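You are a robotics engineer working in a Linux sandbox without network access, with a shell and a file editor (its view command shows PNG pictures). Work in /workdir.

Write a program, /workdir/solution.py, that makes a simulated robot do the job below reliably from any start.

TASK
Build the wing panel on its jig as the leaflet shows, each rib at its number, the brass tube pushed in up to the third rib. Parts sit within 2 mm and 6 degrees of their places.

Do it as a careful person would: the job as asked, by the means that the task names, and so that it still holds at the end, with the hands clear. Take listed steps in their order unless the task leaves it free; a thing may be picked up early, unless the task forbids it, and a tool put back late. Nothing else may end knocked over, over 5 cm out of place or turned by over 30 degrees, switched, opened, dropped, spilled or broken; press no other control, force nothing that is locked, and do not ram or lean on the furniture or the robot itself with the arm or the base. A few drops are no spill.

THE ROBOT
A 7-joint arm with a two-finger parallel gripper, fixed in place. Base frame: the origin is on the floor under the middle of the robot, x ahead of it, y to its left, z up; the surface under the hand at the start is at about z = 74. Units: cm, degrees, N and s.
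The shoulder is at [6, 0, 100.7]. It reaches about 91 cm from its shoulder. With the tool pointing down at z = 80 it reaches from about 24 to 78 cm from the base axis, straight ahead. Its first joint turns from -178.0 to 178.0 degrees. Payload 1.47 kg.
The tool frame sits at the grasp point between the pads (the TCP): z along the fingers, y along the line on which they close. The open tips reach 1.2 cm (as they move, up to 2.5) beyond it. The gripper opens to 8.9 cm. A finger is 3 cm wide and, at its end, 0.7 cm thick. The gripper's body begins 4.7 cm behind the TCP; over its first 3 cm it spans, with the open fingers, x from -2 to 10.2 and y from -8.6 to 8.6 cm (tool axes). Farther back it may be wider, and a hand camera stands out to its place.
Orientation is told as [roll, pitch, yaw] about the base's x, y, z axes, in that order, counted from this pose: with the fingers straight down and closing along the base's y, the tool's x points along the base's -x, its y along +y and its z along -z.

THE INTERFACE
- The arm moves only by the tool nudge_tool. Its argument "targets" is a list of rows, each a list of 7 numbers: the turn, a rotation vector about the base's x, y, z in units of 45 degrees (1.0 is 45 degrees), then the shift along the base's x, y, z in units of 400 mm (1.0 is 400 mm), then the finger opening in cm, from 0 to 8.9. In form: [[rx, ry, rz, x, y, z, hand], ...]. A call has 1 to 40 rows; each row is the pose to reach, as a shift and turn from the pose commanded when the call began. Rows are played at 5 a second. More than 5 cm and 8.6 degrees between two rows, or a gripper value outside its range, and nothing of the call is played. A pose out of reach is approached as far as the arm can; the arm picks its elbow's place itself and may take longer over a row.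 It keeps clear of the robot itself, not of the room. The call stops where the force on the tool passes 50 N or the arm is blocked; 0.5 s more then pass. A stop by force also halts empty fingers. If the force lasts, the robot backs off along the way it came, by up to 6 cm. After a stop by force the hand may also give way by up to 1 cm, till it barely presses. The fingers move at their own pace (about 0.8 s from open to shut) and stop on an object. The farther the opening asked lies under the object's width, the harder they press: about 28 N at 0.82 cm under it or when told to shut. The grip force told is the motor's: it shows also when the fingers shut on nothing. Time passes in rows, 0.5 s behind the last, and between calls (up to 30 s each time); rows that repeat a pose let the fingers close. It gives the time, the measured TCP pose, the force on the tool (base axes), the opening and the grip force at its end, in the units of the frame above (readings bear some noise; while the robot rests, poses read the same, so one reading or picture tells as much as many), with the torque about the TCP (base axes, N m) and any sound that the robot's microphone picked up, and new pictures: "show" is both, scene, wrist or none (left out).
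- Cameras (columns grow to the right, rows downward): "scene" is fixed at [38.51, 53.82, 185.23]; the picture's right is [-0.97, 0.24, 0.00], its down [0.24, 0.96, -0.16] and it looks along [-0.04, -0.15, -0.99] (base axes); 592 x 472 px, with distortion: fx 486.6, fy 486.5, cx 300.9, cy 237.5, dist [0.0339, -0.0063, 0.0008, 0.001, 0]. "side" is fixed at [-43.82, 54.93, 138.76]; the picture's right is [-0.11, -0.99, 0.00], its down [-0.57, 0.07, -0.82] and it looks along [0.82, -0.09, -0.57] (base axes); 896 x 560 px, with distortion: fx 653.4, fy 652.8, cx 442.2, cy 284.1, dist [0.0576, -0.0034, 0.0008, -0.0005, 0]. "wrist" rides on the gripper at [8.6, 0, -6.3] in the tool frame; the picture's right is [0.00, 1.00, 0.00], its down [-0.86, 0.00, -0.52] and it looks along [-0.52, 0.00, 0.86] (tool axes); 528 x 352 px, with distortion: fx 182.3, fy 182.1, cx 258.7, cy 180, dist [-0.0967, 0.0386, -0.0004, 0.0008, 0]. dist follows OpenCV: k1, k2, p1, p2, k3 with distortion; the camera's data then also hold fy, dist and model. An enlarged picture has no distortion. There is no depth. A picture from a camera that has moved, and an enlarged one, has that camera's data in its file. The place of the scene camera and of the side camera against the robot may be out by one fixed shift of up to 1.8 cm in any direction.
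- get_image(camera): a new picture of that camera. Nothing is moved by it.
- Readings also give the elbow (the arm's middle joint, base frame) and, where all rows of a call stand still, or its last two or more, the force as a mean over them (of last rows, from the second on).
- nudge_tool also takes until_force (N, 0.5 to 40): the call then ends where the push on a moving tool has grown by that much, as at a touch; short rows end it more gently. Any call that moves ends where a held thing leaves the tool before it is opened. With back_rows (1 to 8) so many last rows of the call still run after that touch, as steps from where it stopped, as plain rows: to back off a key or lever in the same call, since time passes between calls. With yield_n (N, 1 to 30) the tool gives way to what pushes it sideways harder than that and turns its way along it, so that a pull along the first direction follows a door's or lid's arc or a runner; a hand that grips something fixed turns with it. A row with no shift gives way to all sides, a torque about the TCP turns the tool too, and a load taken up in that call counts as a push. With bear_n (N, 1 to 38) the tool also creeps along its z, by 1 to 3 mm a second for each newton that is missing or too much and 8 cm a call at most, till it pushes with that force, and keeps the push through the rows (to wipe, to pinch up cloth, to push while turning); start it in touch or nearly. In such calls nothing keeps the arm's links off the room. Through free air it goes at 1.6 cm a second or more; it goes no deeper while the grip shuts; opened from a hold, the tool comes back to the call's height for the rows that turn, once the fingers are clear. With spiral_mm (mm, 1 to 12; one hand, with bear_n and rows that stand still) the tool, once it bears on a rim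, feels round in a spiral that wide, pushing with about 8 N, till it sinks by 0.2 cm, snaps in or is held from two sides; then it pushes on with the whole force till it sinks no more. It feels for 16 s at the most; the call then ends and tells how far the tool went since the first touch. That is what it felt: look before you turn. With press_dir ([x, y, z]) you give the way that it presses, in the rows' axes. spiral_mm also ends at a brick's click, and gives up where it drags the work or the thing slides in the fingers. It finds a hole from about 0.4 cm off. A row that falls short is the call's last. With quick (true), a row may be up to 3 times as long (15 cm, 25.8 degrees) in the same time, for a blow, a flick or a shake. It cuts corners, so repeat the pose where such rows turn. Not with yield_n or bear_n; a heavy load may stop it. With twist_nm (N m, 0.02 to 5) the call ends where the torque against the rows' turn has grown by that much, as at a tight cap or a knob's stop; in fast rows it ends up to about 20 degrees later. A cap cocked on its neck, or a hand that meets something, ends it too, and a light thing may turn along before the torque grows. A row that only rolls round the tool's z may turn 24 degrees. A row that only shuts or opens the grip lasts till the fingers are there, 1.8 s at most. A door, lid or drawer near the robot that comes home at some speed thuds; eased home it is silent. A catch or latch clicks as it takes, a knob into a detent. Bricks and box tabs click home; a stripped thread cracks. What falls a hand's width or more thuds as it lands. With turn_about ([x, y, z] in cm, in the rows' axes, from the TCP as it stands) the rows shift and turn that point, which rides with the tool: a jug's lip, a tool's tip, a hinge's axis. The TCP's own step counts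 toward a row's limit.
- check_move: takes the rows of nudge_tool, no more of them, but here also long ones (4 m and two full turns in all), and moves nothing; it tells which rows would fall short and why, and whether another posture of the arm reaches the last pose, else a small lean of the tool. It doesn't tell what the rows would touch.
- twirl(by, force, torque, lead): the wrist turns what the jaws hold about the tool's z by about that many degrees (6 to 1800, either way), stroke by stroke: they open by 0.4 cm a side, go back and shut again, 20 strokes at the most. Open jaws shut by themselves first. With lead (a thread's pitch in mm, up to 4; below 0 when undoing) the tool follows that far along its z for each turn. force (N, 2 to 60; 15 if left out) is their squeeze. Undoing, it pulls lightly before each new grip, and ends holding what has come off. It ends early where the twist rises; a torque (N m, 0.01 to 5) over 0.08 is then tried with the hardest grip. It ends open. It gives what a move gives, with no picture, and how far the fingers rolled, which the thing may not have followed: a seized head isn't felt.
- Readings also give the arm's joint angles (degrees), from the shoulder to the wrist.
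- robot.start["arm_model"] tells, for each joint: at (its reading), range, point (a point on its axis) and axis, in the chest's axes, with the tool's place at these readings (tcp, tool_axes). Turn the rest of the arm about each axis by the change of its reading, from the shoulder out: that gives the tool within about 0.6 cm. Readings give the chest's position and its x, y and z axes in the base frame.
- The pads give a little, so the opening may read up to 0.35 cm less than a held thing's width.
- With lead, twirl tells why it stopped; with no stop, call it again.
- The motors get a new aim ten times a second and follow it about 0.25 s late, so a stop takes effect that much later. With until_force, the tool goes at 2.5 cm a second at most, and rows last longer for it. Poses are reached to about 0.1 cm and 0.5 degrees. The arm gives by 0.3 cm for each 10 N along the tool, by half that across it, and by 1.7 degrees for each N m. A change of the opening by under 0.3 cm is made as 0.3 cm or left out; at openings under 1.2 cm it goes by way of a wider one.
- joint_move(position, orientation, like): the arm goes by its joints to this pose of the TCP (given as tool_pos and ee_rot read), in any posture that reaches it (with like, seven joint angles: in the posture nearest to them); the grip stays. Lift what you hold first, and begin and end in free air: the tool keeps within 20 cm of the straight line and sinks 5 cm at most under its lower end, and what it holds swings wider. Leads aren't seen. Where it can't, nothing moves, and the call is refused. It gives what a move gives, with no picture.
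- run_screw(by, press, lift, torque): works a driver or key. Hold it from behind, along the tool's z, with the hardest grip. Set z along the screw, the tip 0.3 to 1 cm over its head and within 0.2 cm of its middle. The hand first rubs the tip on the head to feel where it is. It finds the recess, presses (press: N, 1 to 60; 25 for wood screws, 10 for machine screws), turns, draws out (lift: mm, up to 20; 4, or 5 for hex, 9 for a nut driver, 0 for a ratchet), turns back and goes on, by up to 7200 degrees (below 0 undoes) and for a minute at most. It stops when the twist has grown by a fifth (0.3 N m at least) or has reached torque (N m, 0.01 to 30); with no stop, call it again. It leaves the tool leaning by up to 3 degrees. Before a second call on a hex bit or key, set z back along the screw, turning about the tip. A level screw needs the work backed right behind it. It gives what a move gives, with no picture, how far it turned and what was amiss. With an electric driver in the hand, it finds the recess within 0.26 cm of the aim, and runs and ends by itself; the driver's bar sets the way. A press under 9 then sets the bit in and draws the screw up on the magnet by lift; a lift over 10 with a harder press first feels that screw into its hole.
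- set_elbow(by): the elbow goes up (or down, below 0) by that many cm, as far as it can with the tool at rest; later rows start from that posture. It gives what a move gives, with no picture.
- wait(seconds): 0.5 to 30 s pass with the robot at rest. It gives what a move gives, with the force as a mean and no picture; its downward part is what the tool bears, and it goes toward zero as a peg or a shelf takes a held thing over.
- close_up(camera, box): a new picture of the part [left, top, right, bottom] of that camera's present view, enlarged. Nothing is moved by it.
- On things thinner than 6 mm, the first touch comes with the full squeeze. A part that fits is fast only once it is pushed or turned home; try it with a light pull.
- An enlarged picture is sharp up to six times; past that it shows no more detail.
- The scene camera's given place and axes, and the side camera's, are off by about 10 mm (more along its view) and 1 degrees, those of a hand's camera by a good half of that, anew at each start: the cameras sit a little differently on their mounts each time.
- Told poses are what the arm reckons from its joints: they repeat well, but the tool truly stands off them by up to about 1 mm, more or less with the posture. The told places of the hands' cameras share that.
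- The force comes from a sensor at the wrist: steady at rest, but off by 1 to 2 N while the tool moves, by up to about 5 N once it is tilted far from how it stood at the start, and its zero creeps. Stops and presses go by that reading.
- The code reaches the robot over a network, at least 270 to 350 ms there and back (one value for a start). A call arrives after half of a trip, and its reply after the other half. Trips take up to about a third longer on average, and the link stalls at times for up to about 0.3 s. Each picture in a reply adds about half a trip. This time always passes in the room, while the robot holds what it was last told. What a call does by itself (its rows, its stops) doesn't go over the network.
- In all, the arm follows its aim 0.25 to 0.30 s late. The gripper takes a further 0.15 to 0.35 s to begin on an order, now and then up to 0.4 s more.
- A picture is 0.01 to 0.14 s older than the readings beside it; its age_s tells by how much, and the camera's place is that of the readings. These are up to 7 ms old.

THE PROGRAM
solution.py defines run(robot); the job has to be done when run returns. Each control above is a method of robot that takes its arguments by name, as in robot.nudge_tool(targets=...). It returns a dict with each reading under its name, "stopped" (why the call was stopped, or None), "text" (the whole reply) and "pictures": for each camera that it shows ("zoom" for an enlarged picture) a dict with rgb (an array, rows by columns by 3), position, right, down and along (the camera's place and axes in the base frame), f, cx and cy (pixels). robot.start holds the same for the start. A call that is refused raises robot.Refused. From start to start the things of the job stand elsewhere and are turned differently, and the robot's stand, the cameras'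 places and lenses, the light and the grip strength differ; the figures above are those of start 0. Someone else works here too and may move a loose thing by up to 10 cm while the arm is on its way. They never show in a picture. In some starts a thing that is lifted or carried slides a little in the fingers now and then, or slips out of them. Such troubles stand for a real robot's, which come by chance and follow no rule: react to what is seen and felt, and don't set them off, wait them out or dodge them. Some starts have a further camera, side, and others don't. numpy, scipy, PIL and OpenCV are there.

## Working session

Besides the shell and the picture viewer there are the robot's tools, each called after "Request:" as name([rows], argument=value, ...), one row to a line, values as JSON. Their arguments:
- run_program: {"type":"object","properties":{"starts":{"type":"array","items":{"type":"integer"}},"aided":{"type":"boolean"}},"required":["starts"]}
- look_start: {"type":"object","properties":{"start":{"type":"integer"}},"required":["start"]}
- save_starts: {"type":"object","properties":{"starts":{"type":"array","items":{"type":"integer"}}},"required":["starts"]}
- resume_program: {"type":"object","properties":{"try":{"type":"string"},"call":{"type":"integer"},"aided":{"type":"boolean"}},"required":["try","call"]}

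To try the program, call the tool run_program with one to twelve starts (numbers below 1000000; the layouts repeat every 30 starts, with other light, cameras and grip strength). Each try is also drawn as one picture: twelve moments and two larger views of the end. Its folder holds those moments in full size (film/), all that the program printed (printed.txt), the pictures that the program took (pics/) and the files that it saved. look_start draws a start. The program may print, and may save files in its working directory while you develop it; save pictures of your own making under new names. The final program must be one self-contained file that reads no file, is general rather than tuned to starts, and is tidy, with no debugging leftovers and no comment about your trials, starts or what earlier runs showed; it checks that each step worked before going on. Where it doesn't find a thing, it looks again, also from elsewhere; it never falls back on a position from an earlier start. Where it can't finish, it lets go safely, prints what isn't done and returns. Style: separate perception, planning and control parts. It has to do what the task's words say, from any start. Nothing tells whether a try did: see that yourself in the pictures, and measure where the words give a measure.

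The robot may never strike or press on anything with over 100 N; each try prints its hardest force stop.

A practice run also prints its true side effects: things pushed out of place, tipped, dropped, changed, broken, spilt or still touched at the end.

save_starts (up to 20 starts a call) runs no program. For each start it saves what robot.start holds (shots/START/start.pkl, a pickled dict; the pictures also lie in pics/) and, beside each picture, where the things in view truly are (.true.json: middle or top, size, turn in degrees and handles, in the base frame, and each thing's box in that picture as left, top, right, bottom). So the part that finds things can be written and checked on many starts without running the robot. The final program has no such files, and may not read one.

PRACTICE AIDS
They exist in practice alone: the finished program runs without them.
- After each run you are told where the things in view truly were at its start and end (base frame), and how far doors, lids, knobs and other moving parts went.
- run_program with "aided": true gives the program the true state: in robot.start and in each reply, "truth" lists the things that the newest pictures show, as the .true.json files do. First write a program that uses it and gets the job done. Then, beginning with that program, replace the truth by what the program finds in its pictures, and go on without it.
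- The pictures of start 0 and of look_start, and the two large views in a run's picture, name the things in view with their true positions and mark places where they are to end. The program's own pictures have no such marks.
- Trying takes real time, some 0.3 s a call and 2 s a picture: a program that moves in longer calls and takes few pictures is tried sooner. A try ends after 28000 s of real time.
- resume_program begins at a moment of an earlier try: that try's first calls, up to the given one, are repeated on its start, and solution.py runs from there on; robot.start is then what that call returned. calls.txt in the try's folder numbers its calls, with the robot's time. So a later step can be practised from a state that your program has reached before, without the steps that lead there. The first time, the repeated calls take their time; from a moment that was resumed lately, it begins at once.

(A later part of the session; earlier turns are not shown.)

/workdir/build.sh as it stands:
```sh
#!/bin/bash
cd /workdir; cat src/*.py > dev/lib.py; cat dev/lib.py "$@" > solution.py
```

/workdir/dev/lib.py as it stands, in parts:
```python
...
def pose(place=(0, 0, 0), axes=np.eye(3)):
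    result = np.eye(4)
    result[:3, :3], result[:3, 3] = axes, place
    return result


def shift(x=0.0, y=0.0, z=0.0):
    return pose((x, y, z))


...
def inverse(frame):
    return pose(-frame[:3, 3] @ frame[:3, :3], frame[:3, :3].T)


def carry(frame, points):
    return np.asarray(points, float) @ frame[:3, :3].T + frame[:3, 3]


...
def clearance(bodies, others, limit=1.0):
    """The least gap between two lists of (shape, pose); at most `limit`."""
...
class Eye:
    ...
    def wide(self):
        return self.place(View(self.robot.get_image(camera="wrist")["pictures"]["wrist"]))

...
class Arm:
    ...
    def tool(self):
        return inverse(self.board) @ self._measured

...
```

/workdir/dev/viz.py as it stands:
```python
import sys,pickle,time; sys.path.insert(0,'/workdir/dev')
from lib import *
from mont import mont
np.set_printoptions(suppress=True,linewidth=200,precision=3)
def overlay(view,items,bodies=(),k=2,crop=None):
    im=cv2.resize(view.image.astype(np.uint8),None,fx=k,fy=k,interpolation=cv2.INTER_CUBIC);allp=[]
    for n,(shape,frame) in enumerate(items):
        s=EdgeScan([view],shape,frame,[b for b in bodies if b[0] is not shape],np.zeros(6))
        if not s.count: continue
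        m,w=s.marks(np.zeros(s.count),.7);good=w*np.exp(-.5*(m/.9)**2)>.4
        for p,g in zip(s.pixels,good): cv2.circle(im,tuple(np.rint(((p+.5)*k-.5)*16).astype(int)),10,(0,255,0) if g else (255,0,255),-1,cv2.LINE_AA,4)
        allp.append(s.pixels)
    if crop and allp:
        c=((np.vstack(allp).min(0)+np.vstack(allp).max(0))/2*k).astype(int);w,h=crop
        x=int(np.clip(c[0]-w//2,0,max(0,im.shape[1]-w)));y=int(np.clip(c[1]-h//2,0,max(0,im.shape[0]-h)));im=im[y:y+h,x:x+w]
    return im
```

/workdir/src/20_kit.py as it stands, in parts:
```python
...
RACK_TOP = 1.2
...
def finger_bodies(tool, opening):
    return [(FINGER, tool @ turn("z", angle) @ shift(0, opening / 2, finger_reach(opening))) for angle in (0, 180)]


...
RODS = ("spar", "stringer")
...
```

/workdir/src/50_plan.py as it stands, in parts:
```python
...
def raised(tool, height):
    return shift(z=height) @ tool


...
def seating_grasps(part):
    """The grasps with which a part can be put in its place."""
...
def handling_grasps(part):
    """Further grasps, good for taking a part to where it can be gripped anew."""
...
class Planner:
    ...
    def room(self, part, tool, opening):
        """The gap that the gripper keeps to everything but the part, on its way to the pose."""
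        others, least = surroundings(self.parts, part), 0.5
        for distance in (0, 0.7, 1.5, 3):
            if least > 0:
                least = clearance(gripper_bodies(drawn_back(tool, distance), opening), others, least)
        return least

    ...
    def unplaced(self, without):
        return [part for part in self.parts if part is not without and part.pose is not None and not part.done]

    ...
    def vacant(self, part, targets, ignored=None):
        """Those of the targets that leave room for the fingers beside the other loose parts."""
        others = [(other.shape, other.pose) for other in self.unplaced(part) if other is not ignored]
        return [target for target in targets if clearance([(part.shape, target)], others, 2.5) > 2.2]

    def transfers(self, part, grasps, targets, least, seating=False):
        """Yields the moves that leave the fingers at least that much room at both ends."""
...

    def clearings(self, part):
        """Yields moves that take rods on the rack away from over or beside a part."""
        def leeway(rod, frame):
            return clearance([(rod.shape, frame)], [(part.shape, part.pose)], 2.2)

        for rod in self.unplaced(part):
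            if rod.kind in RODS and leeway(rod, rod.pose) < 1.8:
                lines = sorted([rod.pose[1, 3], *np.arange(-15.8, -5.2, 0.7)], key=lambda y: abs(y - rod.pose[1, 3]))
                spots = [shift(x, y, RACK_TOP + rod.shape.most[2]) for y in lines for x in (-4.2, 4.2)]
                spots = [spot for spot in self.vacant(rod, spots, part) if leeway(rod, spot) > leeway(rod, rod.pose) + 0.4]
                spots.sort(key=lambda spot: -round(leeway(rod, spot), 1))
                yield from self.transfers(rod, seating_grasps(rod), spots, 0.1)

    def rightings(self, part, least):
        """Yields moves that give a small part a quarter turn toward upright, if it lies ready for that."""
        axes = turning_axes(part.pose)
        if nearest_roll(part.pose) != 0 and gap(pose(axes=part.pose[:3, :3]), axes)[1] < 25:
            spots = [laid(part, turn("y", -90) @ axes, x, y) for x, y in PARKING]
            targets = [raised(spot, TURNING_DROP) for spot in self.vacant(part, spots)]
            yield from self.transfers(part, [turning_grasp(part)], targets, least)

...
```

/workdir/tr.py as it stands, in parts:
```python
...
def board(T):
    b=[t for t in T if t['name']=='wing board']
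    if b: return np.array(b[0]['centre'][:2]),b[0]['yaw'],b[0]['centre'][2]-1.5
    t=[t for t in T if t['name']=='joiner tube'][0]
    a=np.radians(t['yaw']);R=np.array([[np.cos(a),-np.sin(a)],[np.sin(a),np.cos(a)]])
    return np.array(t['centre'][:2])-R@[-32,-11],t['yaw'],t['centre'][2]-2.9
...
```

```bash
cd /workdir && cat src/80_job.py; cat dev/hook.py dev/full.py dev/aid.py dev/plan_test.py
```

```text
# ======================================================================================
# Handling
# ======================================================================================

# From how far a part is brought slowly to its seat.
RUN_UP = {"rib": 1.2, "mount": 2.2, "servo": 1.9, "spar": 1.3, "stringer": 1.3, "tube": 2 * RIB_PITCH + 0.9 - TUBE_STUB}

# Where a seat is felt for, across the way in.
PROBES = [(0, 0), (0, -0.14), (0, 0.14), (0.14, 0), (-0.14, 0), (0, -0.28), (0, 0.28)]


class Fitter:
    """Picks parts up and sets them down."""

    def __init__(self, pilot, parts):
        self.pilot, self.parts = pilot, parts
        self.arm, self.planner = pilot.arm, pilot.planner
        self.held_edges = None      # the held part's edges as they looked when it was gripped

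    def sight_closely(self, part):
        """Measures a part from right over it."""
        spread = np.array((0.2, 0.2, 0.1, 2, 2, 3) if part.kind in SMALL else (0.15, 0.15, 0.04, 0.2, 0.2, 0.3))
        views, bodies = self.pilot.near_views(part, part.pose), surroundings(self.parts, part)
        fit = fit_widening(views, part.shape, part.pose, spread, bodies)
        part.trace, part.pose = part.pose[:3, 3], fit.pose if fit.match > 0.4 else None
        if part.pose is None:
            raise Trouble("it is no longer where it was")

    def pick(self, move):
        arm, pilot, part, grasp = self.arm, self.pilot, move.part, move.grasp
        pilot.travel(part.pose @ grasp.grip)
        arm.set_fingers(max(move.opening, 2.5))
        self.sight_closely(part)
        tool = part.pose @ grasp.grip
        arm.set_fingers(move.opening)
        arm.follow([raised(drawn_back(tool, 3.2), max(0.0, arm.aim[2, 3] - tool[2, 3] - 3.2))], 2.0, rest=0)
        arm.settle(drawn_back(tool, 3.2))
        if not arm.follow([tool], 0.35, guard=4):
            arm.follow([drawn_back(arm.aim, 3.2)], 1.0)
            raise Trouble("the fingers met something")
        arm.set_fingers(max(0.0, grasp.width - 1.5))
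        if abs(arm.width - grasp.width) > 0.25:
            arm.set_fingers(move.opening)
            arm.follow([drawn_back(arm.aim, 3.2)], 1.0)
            part.pose = None
            raise Trouble("the fingers missed it")
        pilot.held, pilot.hold = part, squared(inverse(arm.tool) @ part.pose, inverse(grasp.grip))
        part.pose = None
        if part.kind not in RODS:
            self.learn_hold()
        arm.follow([raised(arm.aim, 1.2)], 0.4, rest=0)

    def learn_hold(self):
        """Measures how the part sits in the fingers before it is lifted, and notes how its edges
        look. Of a long part, only the edges from pad to pad show how it lies along the pads."""
        pilot, part = self.pilot, self.pilot.held
        views = pilot.near_views(part, self.arm.tool @ pilot.hold)
        across = np.abs(pilot.hold[1, :3]).round()
        edges = with_edges(part.shape, (np.abs(unit(part.shape.strides) @ across) > 0.7) | (part.kind in SMALL))
        frame = fit_shape(views, part.shape, views[0].tool @ pilot.hold, np.r_[0.06 * across, 0.2 * (1 - across)]).pose
        frame = fit_shape(views, edges, frame, np.r_[(1 - across) * (0.12, 0.12, 0.06), 0.1 * across]).pose
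        pilot.hold, self.held_edges = inverse(views[0].tool) @ frame, as_seen(views, edges, frame)

    def follow_slide(self):
        """Looks whether the part has slid in the fingers, and how far."""
        pilot, part = self.pilot, self.pilot.held
        if self.arm.width < self.arm.opening + 0.12:
            raise Slip("the fingers are empty")
        if part.kind in RODS:
            return
        views = pilot.near_views(part, self.arm.tool @ pilot.hold)
        across = np.abs(pilot.hold[1, :3]).round()
        play = np.r_[0.25 * (1 - across), min(6, 30 / lever_arms(part.shape).max()) * across]
        near, far = (fit_shape(views, self.held_edges, views[0].tool @ pilot.hold, share * play, chains=24) for share in (0.1, 1))
        pilot.hold = inverse(views[0].tool) @ (far if far.match > max(0.45, near.match + 0.15) else near).pose

    def let_go(self):
        pilot, part = self.pilot, self.pilot.held
        opening, _ = self.planner.widest_opening(part, self.arm.tool, self.arm.width, (1.0, 0.7, 0.45))
        part.pose, pilot.held = nearest_twin(part, self.arm.tool @ pilot.hold), None
        self.arm.set_fingers(opening)

    def feel_into(self, target, on_jig):
        """Brings the held part to the target by feel, trying beside it where it doesn't go in.
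        Tells whether it got there."""
        arm, pilot, part = self.arm, self.pilot, self.pilot.held
        threading = on_jig and part.kind == "tube"
        axes = turn("y", -90)[:3, :3] if threading else np.eye(3)       # the third axis leads back out
        run_up = shift(*axes @ (0, 0, RUN_UP[part.kind] if on_jig else 1.5))
        pilot.travel(run_up @ target @ inverse(pilot.hold))
        place = pilot.jig_offset() @ target if on_jig else target
        for probe in PROBES[:3] if part.kind in RODS else PROBES:
            self.follow_slide()
            goal = shift(*axes @ (*probe, 0)) @ place @ inverse(pilot.hold)
            if self.planner.room(part, goal, arm.width) < -0.1 - 0.3 * (not on_jig):
                return False
            arm.settle(run_up @ goal)
            arm.follow([shift(*axes @ (0, 0, 0 if threading else -1.0)) @ goal], 0.15, guard=4 if threading else 6)
            short = (arm.tool[:3, 3] - goal[:3, 3]) @ axes[:, 2]
            if short < (0.3 if on_jig else 0.45) or (part.kind in RODS and self.rock_in(goal)):
                return True
            arm.follow([run_up @ goal], 0.6, rest=0)
        return False

    def rock_in(self, goal):
        """Eases a rod that binds in its notches down by small moves to either side."""
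        for side in (0.06, -0.06, 0.12, -0.12):
            self.arm.follow([shift(y=side, z=self.arm.tool[2, 3] - goal[2, 3] + 0.05) @ goal], 0.1, rest=0)
            self.arm.follow([shift(y=side, z=-0.6) @ goal], 0.12, guard=8)
            if self.arm.tool[2, 3] - goal[2, 3] < 0.25:
                return True
        return False

    def push_tube(self, tube):
        """Pushes the tube's end with the shut fingers until its other end meets W3."""
        arm = self.arm
        home = pinch(carry(tube.seat, (tube.shape.least[0] - FINGER_WIDTH / 2, 0, -0.5)), hand(180), 0).grip
        behind = shift(x=tube.pose[0, 3] - tube.seat[0, 3] - 0.8) @ home
        if gap(arm.aim, behind)[0] > 4:
            self.pilot.travel(behind)
        arm.follow([raised(arm.aim, 1.3), raised(behind, 1.3)], 1.0)
        arm.set_fingers(0)
        if arm.follow([behind, shift(x=-0.3) @ home], 0.2, guard=4):
            arm.follow([shift(x=0.3) @ home], 0.04, guard=2)
        arm.follow([shift(x=-1) @ arm.aim], 0.5)

    def carry_out(self, move):
        self.pick(move)
        if not self.feel_into(move.target, move.seating) and move.part.kind not in RODS:
            raise Trouble("it did not go in")
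        self.let_go()

    def unload(self):
        """Lays down what is in the fingers: on a proper rest if it can, else on the open mat."""
        pilot, part = self.pilot, self.pilot.held
        if part.kind == "tube" and self.arm.tool[2, 3] < SAFE_HEIGHT:
            self.arm.follow([shift(x=station(0) - 1 - carry(self.arm.tool @ pilot.hold, part.shape.most)[0]) @ self.arm.aim], 0.5)
        rest = self.planner.way_out(part, self.arm.tool @ pilot.hold, pilot.hold, self.arm.width)
        if rest is None or not self.feel_into(rest, False):
            axes = pose(axes=(self.arm.aim @ pilot.hold)[:3, :3])
            goal = laid(part, axes, *PARKING[0]) @ inverse(pilot.hold)
            pilot.travel(goal)
            self.arm.follow([raised(goal, TABLE_Z)], 0.25, guard=4)
        self.let_go()


# ======================================================================================
# The job
# ======================================================================================

TRIES_PER_PART = 12


class Job:
    def __init__(self, robot):
        self.parts = make_parts()
        self.pilot = Pilot(robot, self.parts)
        self.scout = Scout(robot, self.pilot, self.parts)
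        self.fitter = Fitter(self.pilot, self.parts)

    def next_move(self, part, failures):
        """The best move that the arm can make; after failures, a later one."""
        moves = list(itertools.islice(filter(self.pilot.can_do, itertools.islice(self.pilot.planner.moves(part), 25)), failures + 1))
        if not moves:
            part.trace, part.pose = part.pose[:3, 3], None
            raise Trouble("no way was found to take hold of it")
        return moves[failures % len(moves)]

    def empty_hand(self, trouble):
        """Gets ready to go on after a trouble."""
        pilot = self.pilot
        if pilot.held and not isinstance(trouble, Slip):
            try:
                self.fitter.unload()
            except Slip:
                pass
        if pilot.held:
            pilot.held.trace, pilot.held = carry(pilot.arm.tool @ pilot.hold, (0, 0, 0)), None

    def install(self, part):
        failures = 0
        for _ in range(TRIES_PER_PART):
            try:
                if part.pose is None:
                    self.scout.find(part)
                if is_threaded(part):
                    self.fitter.push_tube(part)
                    self.scout.inspect([part])
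                else:
                    move = self.next_move(part, failures)
                    self.fitter.carry_out(move)
                    if move.seating and part.kind != "tube":
                        self.scout.inspect([part])
                if part.done:
                    return
            except Trouble as trouble:
                print(f"{part.name}: {trouble}")
                failures = failures + 1 if part.pose is not None else 0
                self.empty_hand(trouble)
        raise Trouble(f"the {part.name} could not be fitted")

    def build(self):
        self.scout.sight_jig()
        self.scout.calibrate()
        self.scout.survey()
        for _ in range(3):
            for part in self.parts:
                if not part.done:
                    self.install(part)
            self.scout.inspect(self.parts)
            if all(part.done for part in self.parts):
                return

    def stand_clear(self):
        if self.pilot.planner.shoulder is not None:
            self.pilot.travel(shift(10, -6, 22) @ hand(90))


def run(robot):
    job = Job(robot)
    for step in (job.build, job.stand_clear):
        try:
            step()
        except Trouble as trouble:
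            print(f"Stopped: {trouble}.")
    undone = [part.name for part in job.parts if not part.done]
    print("Not in place: " + ", ".join(undone) if undone else "The wing panel is built.")

# ---------------- development harness (not part of the final program)
import pickle as _pk, os as _os, sys as _sys, time as _time
np.set_printoptions(suppress=True, linewidth=220, precision=2)
class Spy:
    def __init__(s, robot, n=0):
        s._r = robot; s.start = robot.start; s.Refused = robot.Refused; s.n = n; s.clock = 0; s.last = None; s.truth = None
    def __getattr__(s, name):
        f = getattr(s._r, name)
        def call(**kw):
            s.n += 1; r = f(**kw); s.clock = r.get('clock', s.clock)
            if 'tool_pos' in r: s.last = {k: v for k, v in r.items() if k != 'pictures'}
            if r.get('truth'): s.truth = r['truth']
            for l in r['text'].split('\n'):
                if ('stopped' in l and 'as much as was asked' not in l) or 'sound' in l or 'heard' in l or ('reach' in l and 'every row' not in l) or 'fall short' in l: dbg('  !!', l[:200])
            return r
        return call
_log = open('debug.txt', 'w'); _spy = None; _fits = []
def dbg(*a): print(f'[{_spy.n if _spy else 0}]', *a, file=_log, flush=True)
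_print = print
def print(*a, **k):
    _print(*a, **k)
    if 'file' not in k: dbg('PRINT', *a)
def _pv(v):
    if not hasattr(v, 'vid'):
        _pv.k = getattr(_pv, 'k', 0) + 1; v.vid = _pv.k
        _os.makedirs('views', exist_ok=True); cv2.imwrite(f'views/{v.vid}.png', v.image.astype(np.uint8), [cv2.IMWRITE_PNG_COMPRESSION, 1])
    d = {k: x for k, x in v.__dict__.items() if k not in ('image', 'screens')}
    d['screens'] = [(_sn(s), f) for s, f in v.screens]
    return d
_names = {}
def _sn(s):
    for k, x in globals().items():
        if x is s: return k
    return _names.get(id(s), '?')
_fit0 = fit_shape
def fit_shape(views, shape, guess, spread, bodies=(), **kw):
    f = _fit0(views, shape, guess, spread, bodies, **kw); fr = _sys._getframe(1); who = fr.f_code.co_name
    if who == '<genexpr>': who = fr.f_back.f_code.co_name
    if who not in ('find_jig', 'name_ribs', 'best_pose', 'fit_apart', '<listcomp>', 'max'):
        _fits.append(dict(who=who, views=[_pv(v) for v in views], shape=_sn(shape), guess=guess, spread=spread, bodies=[(_sn(s), x) for s, x in bodies], pose=f.pose))
        dbg(f'  fit#{len(_fits)-1}', who, _sn(shape), 'd', step_of(inverse(guess) @ f.pose), 'm', round(f.match, 2), f.count)
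    return f
_bp0 = best_pose
def best_pose(views, shape, guesses, bodies, *a):
    t = _time.process_time(); f = _bp0(views, shape, guesses, bodies, *a)
    _fits.append(dict(who='best', views=[_pv(v) for v in views], shape=_sn(shape), guess=f.pose, guesses=guesses, spread=None, bodies=[(_sn(s), x) for s, x in bodies], pose=f.pose))
    dbg(f'  fit#{len(_fits)-1} best', _sn(shape), step_of(f.pose), 'm', round(f.match, 2), f.count, 't', round(_time.process_time() - t, 1)); return f
_fb0 = foreign_blobs
def foreign_blobs(view, bodies, region):
    b = _fb0(view, bodies, region)
    _fits.append(dict(who='blobs', views=[_pv(view)], region=region, bodies=[(_sn(s), x) for s, x in bodies]))
    dbg(f'  fit#{len(_fits)-1} blobs', *[f'{x.place.round(1)} L{x.length:.1f} A{x.area:.1f} b{x.blue:.1f};' for x in b if x.area > 1.2]); return b
_fo0 = Arm.follow
def _follow(s, poses, stride=4.0, guard=None, rest=1, **kw):
    r = _fo0(s, poses, stride, guard, rest, **kw)
    if (guard and not r) or np.abs(s.force).max() > 3: dbg('  move', 'ok' if r else 'TOUCH', 'at', s.tool[:3, 3], 'togo', poses[-1][:3, 3] - s.tool[:3, 3], 'f', s.force.round(1), 'w', s.width)
    return r
Arm.follow = _follow
_co0 = Fitter.carry_out
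def _carry_out(s, m):
    t = m.part.pose @ m.grasp.grip
    dbg('MOVE', m.part.name, 'seat' if m.seating else f'to {step_of(m.target).round(1)}', 'from', step_of(m.part.pose).round(1), 'grip', m.grasp.grip[:3, 3].round(1), 'hd', round(split_heading(t)[0]), 'tilt', split_heading(t)[1].round(), 'op', round(m.opening, 1))
    return _co0(s, m)
Fitter.carry_out = _carry_out
_in0 = Job.install
def _install(s, part):
    checkpoint(s, str(s.parts.index(part))); dbg('==', part.name, 'clock', _spy.clock); _in0(s, part)
Job.install = _install
_eh0 = Job.empty_hand
def _empty(s, t):
    _eh0(s, t); checkpoint(s, f't{_spy.n}')
Job.empty_hand = _empty
_su0 = Scout.survey
def _survey(s):
    checkpoint(_job, 'cal'); _su0(s); show_state(_job)
Scout.survey = _survey
def checkpoint(job, tag):
    a = job.pilot.arm; p = job.pilot
    _pk.dump(dict(n=_spy.n, start={k: v for k, v in _spy.start.items()} if tag == 'cal' or not _os.path.exists('cp_cal.pkl') else 'cp_cal', board=a.board, aim=a._aim, opening=a.opening, mount=p.eye.mount, last=_spy.last,
                  parts=[(x.pose, x.trace, x.done) for x in job.parts], held=job.parts.index(p.held) if p.held else None, hold=p.hold), open(f'cp_{tag}.pkl', 'wb'))
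    _pk.dump(_fits, open('fits.pkl', 'wb'))
    with open('cps.txt', 'a') as f: f.write(f'{tag} {_spy.n}\n')
def make_job(robot, cp=None):
    global _spy, _job
    _spy = Spy(robot)
    if cp:
        d = _pk.load(open('/workdir/runs/' + cp + '.pkl', 'rb')); _spy.n = d['n']
        _spy.start = _pk.load(open('/workdir/runs/' + cp.split('/')[0] + '/cp_cal.pkl', 'rb'))['start'] if d['start'] == 'cp_cal' else d['start']
    job = _job = Job(_spy); p = job.pilot
    for x in job.parts: _names.setdefault(id(x.shape), x.name)
    if cp:
        p.set_board(d['board']); p.arm._aim = d['aim']; p.arm.opening = d['opening']; p.eye.mount = d['mount']
        p.arm._read(d['last']); _spy.last = d['last']
        for x, v in zip(job.parts, d['parts']): x.pose, x.trace, x.done = v
        if d['held'] is not None: p.held, p.hold = job.parts[d['held']], d['hold']
    return job
def show_state(job):
    p = job.pilot
    dbg('board', step_of(p.arm.board), 'mount', step_of(inverse(p.eye.told_mount) @ p.eye.mount), 'shoulder', p.planner.shoulder)
    dbg('   ', *[f'{x.name}: {None if x.pose is None else step_of(x.pose).round(1)[:6 if x.kind in SMALL else 2]};' for x in job.parts])
def guarded(job, f):
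    try: f()
    except Trouble as t: print('Stopped', t)
    finally: checkpoint(job, 'end')
    print('undone:', [x.name for x in job.parts if not x.done])
def run(robot):
    job = make_job(robot)
    guarded(job, lambda: (job.build(), job.stand_clear()))
# statistics of troubles, with the truth
_TN={'rib':'panel rib','spar':'spruce spar','stringer':'carbon stringer','mount':'servo mount','servo':'aileron servo','tube':'joiner tube'}
def true_of(job, part, frame):
    c=carry(job.pilot.arm.board@frame,(part.shape.least+part.shape.most)/2); L=np.ptp(part.shape.corners,axis=0).max()
    T=[t for t in (_spy.truth or []) if t['name']==_TN[part.kind] and abs(max(t['size'])-L)<.35]
    if not T: return None,None
    t=min(T,key=lambda t:np.linalg.norm(t['centre']-c))
    return (np.array(t['centre'])-c)@(job.pilot.arm.board@frame)[:3,:3],t
def _mh(s):
    p=s.pilot; part=p.held
    if s.arm.width < s.arm.opening + 0.12: raise Slip("the fingers are empty")
    views=p.near_views(part,s.arm.tool@p.hold); g=views[0].tool@p.hold
    f=fit_shape(views,part.shape,g,np.array(PLAY_IN_FINGERS[part.kind]))
    d,t=true_of(_job,part,g)
    if d is not None:
        dbg('  TRUTH in hand',d.round(2),'tilt',t['tilt'],'yaw',t['yaw'],'ft',t['foot_top_z'])
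        if np.linalg.norm(d)>.25: p.hold=p.hold@shift(*d); _fits[-1]['truth']=(d,t)
Fitter.measure_hold=_mh
TRIES_PER_PART=5
import sys; sys.path.insert(0,'/workdir/dev'); sys.path.insert(0,'/workdir')
from viz import *
import tr
def setup(s):
    T=tr.things(s); c,yaw,z=tr.board(T); B=shift(*c,z+1.5)@turn('z',yaw); parts=make_parts()
    st=pickle.load(open(f'/workdir/shots/{s}/start.pkl','rb')); pl=Planner(st['arm_model'],parts)
    pl.shoulder=carry(inverse(B),np.array(st['chest position'])+st['arm_model']['point'][1])
    for p,x in zip(parts[1:9],(30.7,-30.7,-41.1,41.1,-25.5,35.9,-35.9,25.5)): p.pose=shift(x,2,.6)
    for k,y,z in ((0,-12.2,1.5),(13,-15.3,1.5),(11,-5.9,1.45),(12,-9.1,1.45)): parts[k].pose=shift(0,y,z)
    parts[14].pose=shift(*CRADLE)
    for k,n in ((9,'servo mount'),(10,'aileron servo')):
        t=[t for t in T if t['name']==n]
        if not t: parts[k].pose=shift(30,-10,1.4 if k==10 else .55); continue
        t=t[0]
        parts[k].pose=shift(*carry(inverse(B),t['centre']))@turn('z',t['yaw']-yaw)@turn('x' if t['tilt']>80 else 'y',t['tilt'])
    return parts,pl
if __name__=='__main__':
  for s in sys.argv[1:]:
    parts,pl=setup(s); print('start',s,pl.shoulder.round(),[step_of(p.pose).round(1) for p in parts[9:11]]); out=[]
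    for p in parts:
        for k in range(6):
            t=time.time(); m=next(pl.moves(p),None)
            if m is None: print('  NONE',p.name); break
            tool=m.part.pose@m.grasp.grip
            if not m.seating or p.kind in SMALL: print('  ',m.part.name,'seat' if m.seating else step_of(m.target).round(1),m.grasp.grip[:3,3].round(1),round(split_heading(tool)[0]),split_heading(tool)[1].round(),round(m.opening,1),round(time.time()-t,1))
            else: out.append(f"{m.grasp.cost:.1f}/{m.opening:.1f}")
            m.part.pose=m.target
            if m.seating: break
        p.pose=p.seat; p.done=True
    print('   ',*out)
```

```bash
cd /workdir && nproc && free -g && python3 tr.py 1 | head -30; python3 dev/plan_test.py 1; cat shots/1/pics/000_scene.true.json | head -c 1500
```

```text
2
               total        used        free      shared  buff/cache   available
Mem:               3           0           3           0           0           3
Swap:              0           0           0
start 1 board [40.3 41.7] -45.0 74.0 shoulder in board [  5.2 -53.7]
    servo mount [16.2 -7. ] 2.0 0.0 0
    aileron servo [47.3 -3.7] 1.4 265.0 0
    17.1@(30.7,5.9,0) 16.3@(-30.8,5.6,0) 15.6@(-41.2,5.2,0) 14.8@(41.1,4.9,0) 14.1@(-25.5,4.5,0) 13.4@(35.9,4.1,0) 12.6@(-35.9,3.7,0) 11.8@(25.5,3.3,0)
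start 1 [  5. -54.  25.] [array([16.2, -7. ,  0.5,  0. ,  0. ,  0. ]), array([ 47.3,  -3.7,  -0.1,  -0. ,  -0. , -95. ])]
   rear stringer [ -4.2 -12.3   1.4   0.    0.    0. ] [-0.  -0.   1.7] 180 [ 0. -0.  0.] 1.4 0.1
  NONE servo mount
   servo seat [-0.  -0.   2.8] 85 [-0. -0.  0.] 2.1 0.0
    -0.6/1.9 0.3/1.6 0.3/1.6 0.9/1.6 0.3/1.6 0.3/1.6 0.3/1.6 0.6/1.6 0.3/1.6 -0.2/1.8 -0.6/1.8 -0.2/1.9 0.0/1.9
{"time_s": 0.0, "things": [{"name": "panel rib", "centre": [66.2, 24.2, 77.3], "size": [0.3, 17.1, 2.4], "yaw": -45.0, "tilt": 0, "foot_top_z": [76.1, 78.5], "box": [392, 246, 434, 309]}, {"name": "panel rib", "centre": [22.5, 67.4, 77.3], "size": [0.3, 16.3, 2.4], "yaw": -45.0, "tilt": 0, "foot_top_z": [76.1, 78.5], "box": [168, 111, 213, 160]}, {"name": "panel rib", "centre": [14.9, 74.5, 77.3], "size": [0.3, 15.6, 2.4], "yaw": -45.0, "tilt": 0, "foot_top_z": [76.1, 78.5], "box": [145, 92, 178, 129]}, {"name": "panel rib", "centre": [72.8, 16.1, 77.3], "size": [0.3, 14.8, 2.4], "yaw": -45.0, "tilt": 0, "foot_top_z": [76.1, 78.5], "box": [436, 281, 471, 338]}, {"name": "panel rib", "centre": [25.4, 62.9, 77.3], "size": [0.3, 14.1, 2.4], "yaw": -45.0, "tilt": 0, "foot_top_z": [76.1, 78.5], "box": [185, 128, 224, 172]}, {"name": "panel rib", "centre": [68.6, 19.2, 77.3], "size": [0.3, 13.4, 2.4], "yaw": -45.0, "tilt": 0, "foot_top_z": [76.1, 78.5], "box": [413, 273, 446, 324]}, {"name": "panel rib", "centre": [17.5, 69.7, 77.3], "size": [0.3, 12.6, 2.4], "yaw": -45.0, "tilt": 0, "foot_top_z": [76.1, 78.5], "box": [151, 111, 187, 149]}, {"name": "panel rib", "centre": [60.7, 26.0, 77.3], "size": [0.3, 11.8, 2.4], "yaw": -45.0, "tilt": 0, "foot_top_z": [76.1, 78.5], "box": [372, 251, 401, 295]}, {"name": "spruce spar", "centre": [29.6, 31.0, 77.0], "size": [36.0, 0.6, 0.6],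 "yaw": -45.0, "tilt": 0, "foot_top_z": [76.7, 77.3], "box": [174, 229, 310, 324]}, {"name": "spruce spar",
```

```bash
cd /workdir && python3 - <<'E'
import re
p='src/50_plan.py'; s=open(p).read()
a=s.index('    def clearings(self, part):'); b=s.index('    def rightings(self')
s=s[:a]+'''    def clearings(self, part):
        """Yields moves that take rods on the rack away from over a part, or from where the fingers need room."""
        grasp = min(handling_grasps(part), key=lambda grasp: grasp.cost)
        needed = finger_bodies(part.pose @ grasp.grip, grasp.width + 1.3)
        needed += [(part.shape, raised(part.pose, height)) for height in (0, 0.5, 1)]

        def leeway(rod, frame):
            return clearance([(rod.shape, frame)], needed, 0.35)

        for rod in self.unplaced(part):
            if rod.kind in RODS and leeway(rod, rod.pose) < 0.2:
                lines = sorted([rod.pose[1, 3], *np.arange(-15.8, -5.2, 0.7)], key=lambda y: abs(y - rod.pose[1, 3]))
                spots = [shift(x, y, RACK_TOP + rod.shape.most[2]) for y in lines for x in (-4.7, 4.7)]
                spots = [spot for spot in self.vacant(rod, spots, part) if leeway(rod, spot) > 0.3]
                yield from self.transfers(rod, seating_grasps(rod), spots, 0.1)

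'''+s[b:]
open(p,'w').write(s)
E
cat > dev/aid.py <<'E'
# logs the truth beside what the program believes; changes nothing
_TN={'rib':'panel rib','spar':'spruce spar','stringer':'carbon stringer','mount':'servo mount','servo':'aileron servo','tube':'joiner tube'}
def true_of(job, part, frame):
    c=carry(job.pilot.arm.board@frame,(part.shape.least+part.shape.most)/2); L=np.ptp(part.shape.corners,axis=0).max()
    T=[t for t in (_spy.truth or []) if t['name']==_TN[part.kind] and abs(max(t['size'])-L)<.35]
    if not T: return None,None
    t=min(T,key=lambda t:np.linalg.norm(t['centre']-c))
    return (np.array(t['centre'])-c)@(job.pilot.arm.board@frame)[:3,:3],t
def _tell(tag, part, frame):
    if frame is None: frame=part.seat; tag+=' (lost)'
    d,t=true_of(_job,part,frame)
    if d is not None: dbg('  TRUTH',tag,part.name,d.round(2),'tilt',t['tilt'],'yaw',t['yaw'],'ft',t['foot_top_z'],'at',carry(inverse(_job.pilot.arm.board),t['centre']).round(1))
def _wrap(cls,name,after):
    f=getattr(cls,name)
    def g(s,*a):
        try: return f(s,*a)
        finally: after(s,*a)
    setattr(cls,name,g)
_wrap(Fitter,'learn_hold',lambda s:_tell('gripped',s.pilot.held,s.arm.tool@s.pilot.hold))
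def _fs(s):
    if s.pilot.held.kind in RODS: s.pilot.eye.wide()
    _tell('in hand',s.pilot.held,s.arm.tool@s.pilot.hold)
_wrap(Fitter,'follow_slide',_fs)
_wrap(Fitter,'sight_closely',lambda s,p:_tell('sighted',p,p.pose))
_wrap(Scout,'inspect',lambda s,ps:[_tell('inspected '+('OK' if p.done else 'BAD'),p,p.pose) for p in ps])
TRIES_PER_PART=6
E
./build.sh && python3 dev/plan_test.py 0 1 2 3 6 9
```

```text
start 0 [ 10. -54.  25.] [array([  17.3,  -11.7,    0.5,   -0. ,   -0. , -162. ]), array([ 49.4,  -2.9,  -0.9,  74.5, -60.4, -60.4])]
   front stringer [-4.7 -9.1  1.4  0.   0.   0. ] [-0.  -0.   1.7] 180 [ 0. -0.  0.] 1.8 0.3
   servo mount seat [-0.  -0.   2.5] 18 [-0. -0.  0.] 2.6 0.1
   servo [ 33.  -10.    0.6  69.3  69.3  69.3] [-0.   2.4  0.1] 12 [-0. -0.  0.] 4.5 0.1
   servo [ 33.  -10.    1.7   0.   -0.   90. ] [-0.   2.1  1.4] 180 [ 0. 62.  0.] 4.5 0.0
   servo seat [-0.  -0.   2.8] -90 [0. 0. 0.] 2.5 0.0
    -0.6/1.9 0.3/1.6 0.6/1.6 1.6/1.6 0.3/1.6 0.3/1.6 0.3/1.6 0.9/1.6 0.3/1.6 -0.2/1.4 -0.6/1.8 -0.2/1.9 0.0/1.9
start 1 [  5. -54.  25.] [array([16.2, -7. ,  0.5,  0. ,  0. ,  0. ]), array([ 47.3,  -3.7,  -0.1,  -0. ,  -0. , -95. ])]
   rear stringer [-4.7 -5.3  1.4  0.   0.   0. ] [-0.  -0.   1.7] 180 [ 0. -0.  0.] 1.4 0.1
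   front stringer [-4.7 -9.1  1.4  0.   0.   0. ] [-0.  -0.   1.7] 180 [ 0. -0.  0.] 1.8 0.2
   servo mount seat [-0.  -0.   2.5] 180 [ 0. -0.  0.] 3.3 0.1
   servo seat [-0.  -0.   2.8] 85 [-0. -0.  0.] 2.1 0.0
    -0.6/1.9 0.3/1.6 0.3/1.6 0.9/1.6 0.3/1.6 0.3/1.6 0.3/1.6 0.6/1.6 0.3/1.6 0.5/1.1 -0.6/1.8 -0.2/1.9 0.0/1.9
start 2 [  5. -54.  25.] [array([  48.4,   10.6,   -1. ,   -0. ,   -0. , -127. ]), array([46.7, -2.5, -0.9, 76.5, 56.6, 56.6])]
   servo mount [ 33.  -10.    0.6   0.    0.    0. ] [ 1.1 -0.   2.8] 53 [ 20. -15.   0.] 2.6 0.1
   servo mount seat [-0.  -0.   2.5] 180 [ 0. -0.  0.] 3.3 0.1
   servo [ 33.  -10.    0.6  69.3  69.3  69.3] [-0.   2.4  0.9] 163 [ 0. -0.  0.] 3.8 0.1
   servo [ 33.  -10.    1.7   0.   -0.   90. ] [-0.   2.1  1.4] 180 [ 0. 62.  0.] 4.5 0.0
   servo seat [-0.  -0.   2.8] -90 [0. 0. 0.] 2.5 0.0
    -0.6/1.9 0.3/1.6 0.3/1.6 0.9/1.6 0.3/1.6 0.3/1.6 0.3/1.6 0.6/1.6 0.3/1.6 -0.2/1.4 -0.6/1.8 -0.2/1.9 0.0/1.9
start 3 [ 10. -49.  25.] [array([33.2, 13.7,  0.5,  0. ,  0. , 91. ]), array([ 40. , -10.3,   1.4,   0. ,   0. , -25. ])]
   servo mount seat [-0.  -0.   2.5] -89 [-0.  0.  0.] 3.3 0.1
   servo seat [-0.  -0.   2.8] 155 [ 0. -0.  0.] 2.5 0.0
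    -0.6/1.9 0.3/1.6 0.3/1.6 0.9/1.6 0.3/1.6 0.3/1.6 0.3/1.6 0.4/1.6 0.3/1.6 -0.2/1.4 -0.6/1.8 -0.2/1.9 0.0/1.9
start 6 [ 10. -49.  25.] [array([ 22.9, -11.3,   0.5,   0. ,   0. , 120. ]), array([23.1, 14.8,  1.4,  0. ,  0. , 29. ])]
   servo mount seat [-0.  -0.   2.5] -60 [-0.  0.  0.] 3.3 0.1
   servo seat [-0.  -0.   2.8] -151 [0. 0. 0.] 2.5 0.0
    -0.6/1.9 0.3/1.6 0.3/1.6 0.9/1.6 0.3/1.6 0.3/1.6 0.3/1.6 0.4/1.6 0.3/1.6 -0.2/1.4 -0.6/1.8 -0.2/1.9 0.0/1.9
start 9 [ 21. -42.  25.] [array([ 45.9,   1.3,   0.1, -47.5,   3.3, 165.6]), array([ 44. ,  -8.9,   1.4,   0. ,   0. , 123. ])]
   servo mount [ 33.  -10.    0.6   0.    0.    0. ] [-1.3  0.   2.2] 172 [ -4. -32.   0.] 2.9 0.2
   servo mount seat [-0.  -0.   2.5] 180 [ 0. -0.  0.] 3.3 0.1
   servo seat [-0.  -0.   2.8] -57 [-0.  0.  0.] 2.5 0.0
    -0.6/1.9 0.3/1.6 0.3/1.6 1.8/1.6 0.3/1.6 0.3/1.6 0.3/1.6 0.9/1.6 0.3/1.6 -0.2/1.4 -0.6/1.8 -0.2/1.9 0.0/1.9
```

```bash
cd /workdir && sed -i 's/if leeway(rod, spot) > 0.3\]/if leeway(rod, spot) > 0.25]/' src/50_plan.py && ./build.sh dev/hook.py dev/aid.py dev/full.py && python3 -c "import ast;ast.parse(open('solution.py').read())" && python3 dev/plan_test.py 1
```

```text
start 1 [  5. -54.  25.] [array([16.2, -7. ,  0.5,  0. ,  0. ,  0. ]), array([ 47.3,  -3.7,  -0.1,  -0. ,  -0. , -95. ])]
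   rear stringer [-4.7 -5.9  1.4  0.   0.   0. ] [-0.  -0.   1.7] 180 [ 0. -0.  0.] 1.4 0.1
   front stringer [-4.7 -9.1  1.4  0.   0.   0. ] [-0.  -0.   1.7] 180 [ 0. -0.  0.] 1.8 0.2
   servo mount seat [-0.  -0.   2.5] 180 [ 0. -0.  0.] 3.3 0.1
   servo seat [-0.  -0.   2.8] 85 [-0. -0.  0.] 2.1 0.0
    -0.6/1.9 0.3/1.6 0.3/1.6 0.9/1.6 0.3/1.6 0.3/1.6 0.3/1.6 0.6/1.6 0.3/1.6 -0.2/1.4 -0.6/1.8 -0.2/1.9 0.0/1.9
```

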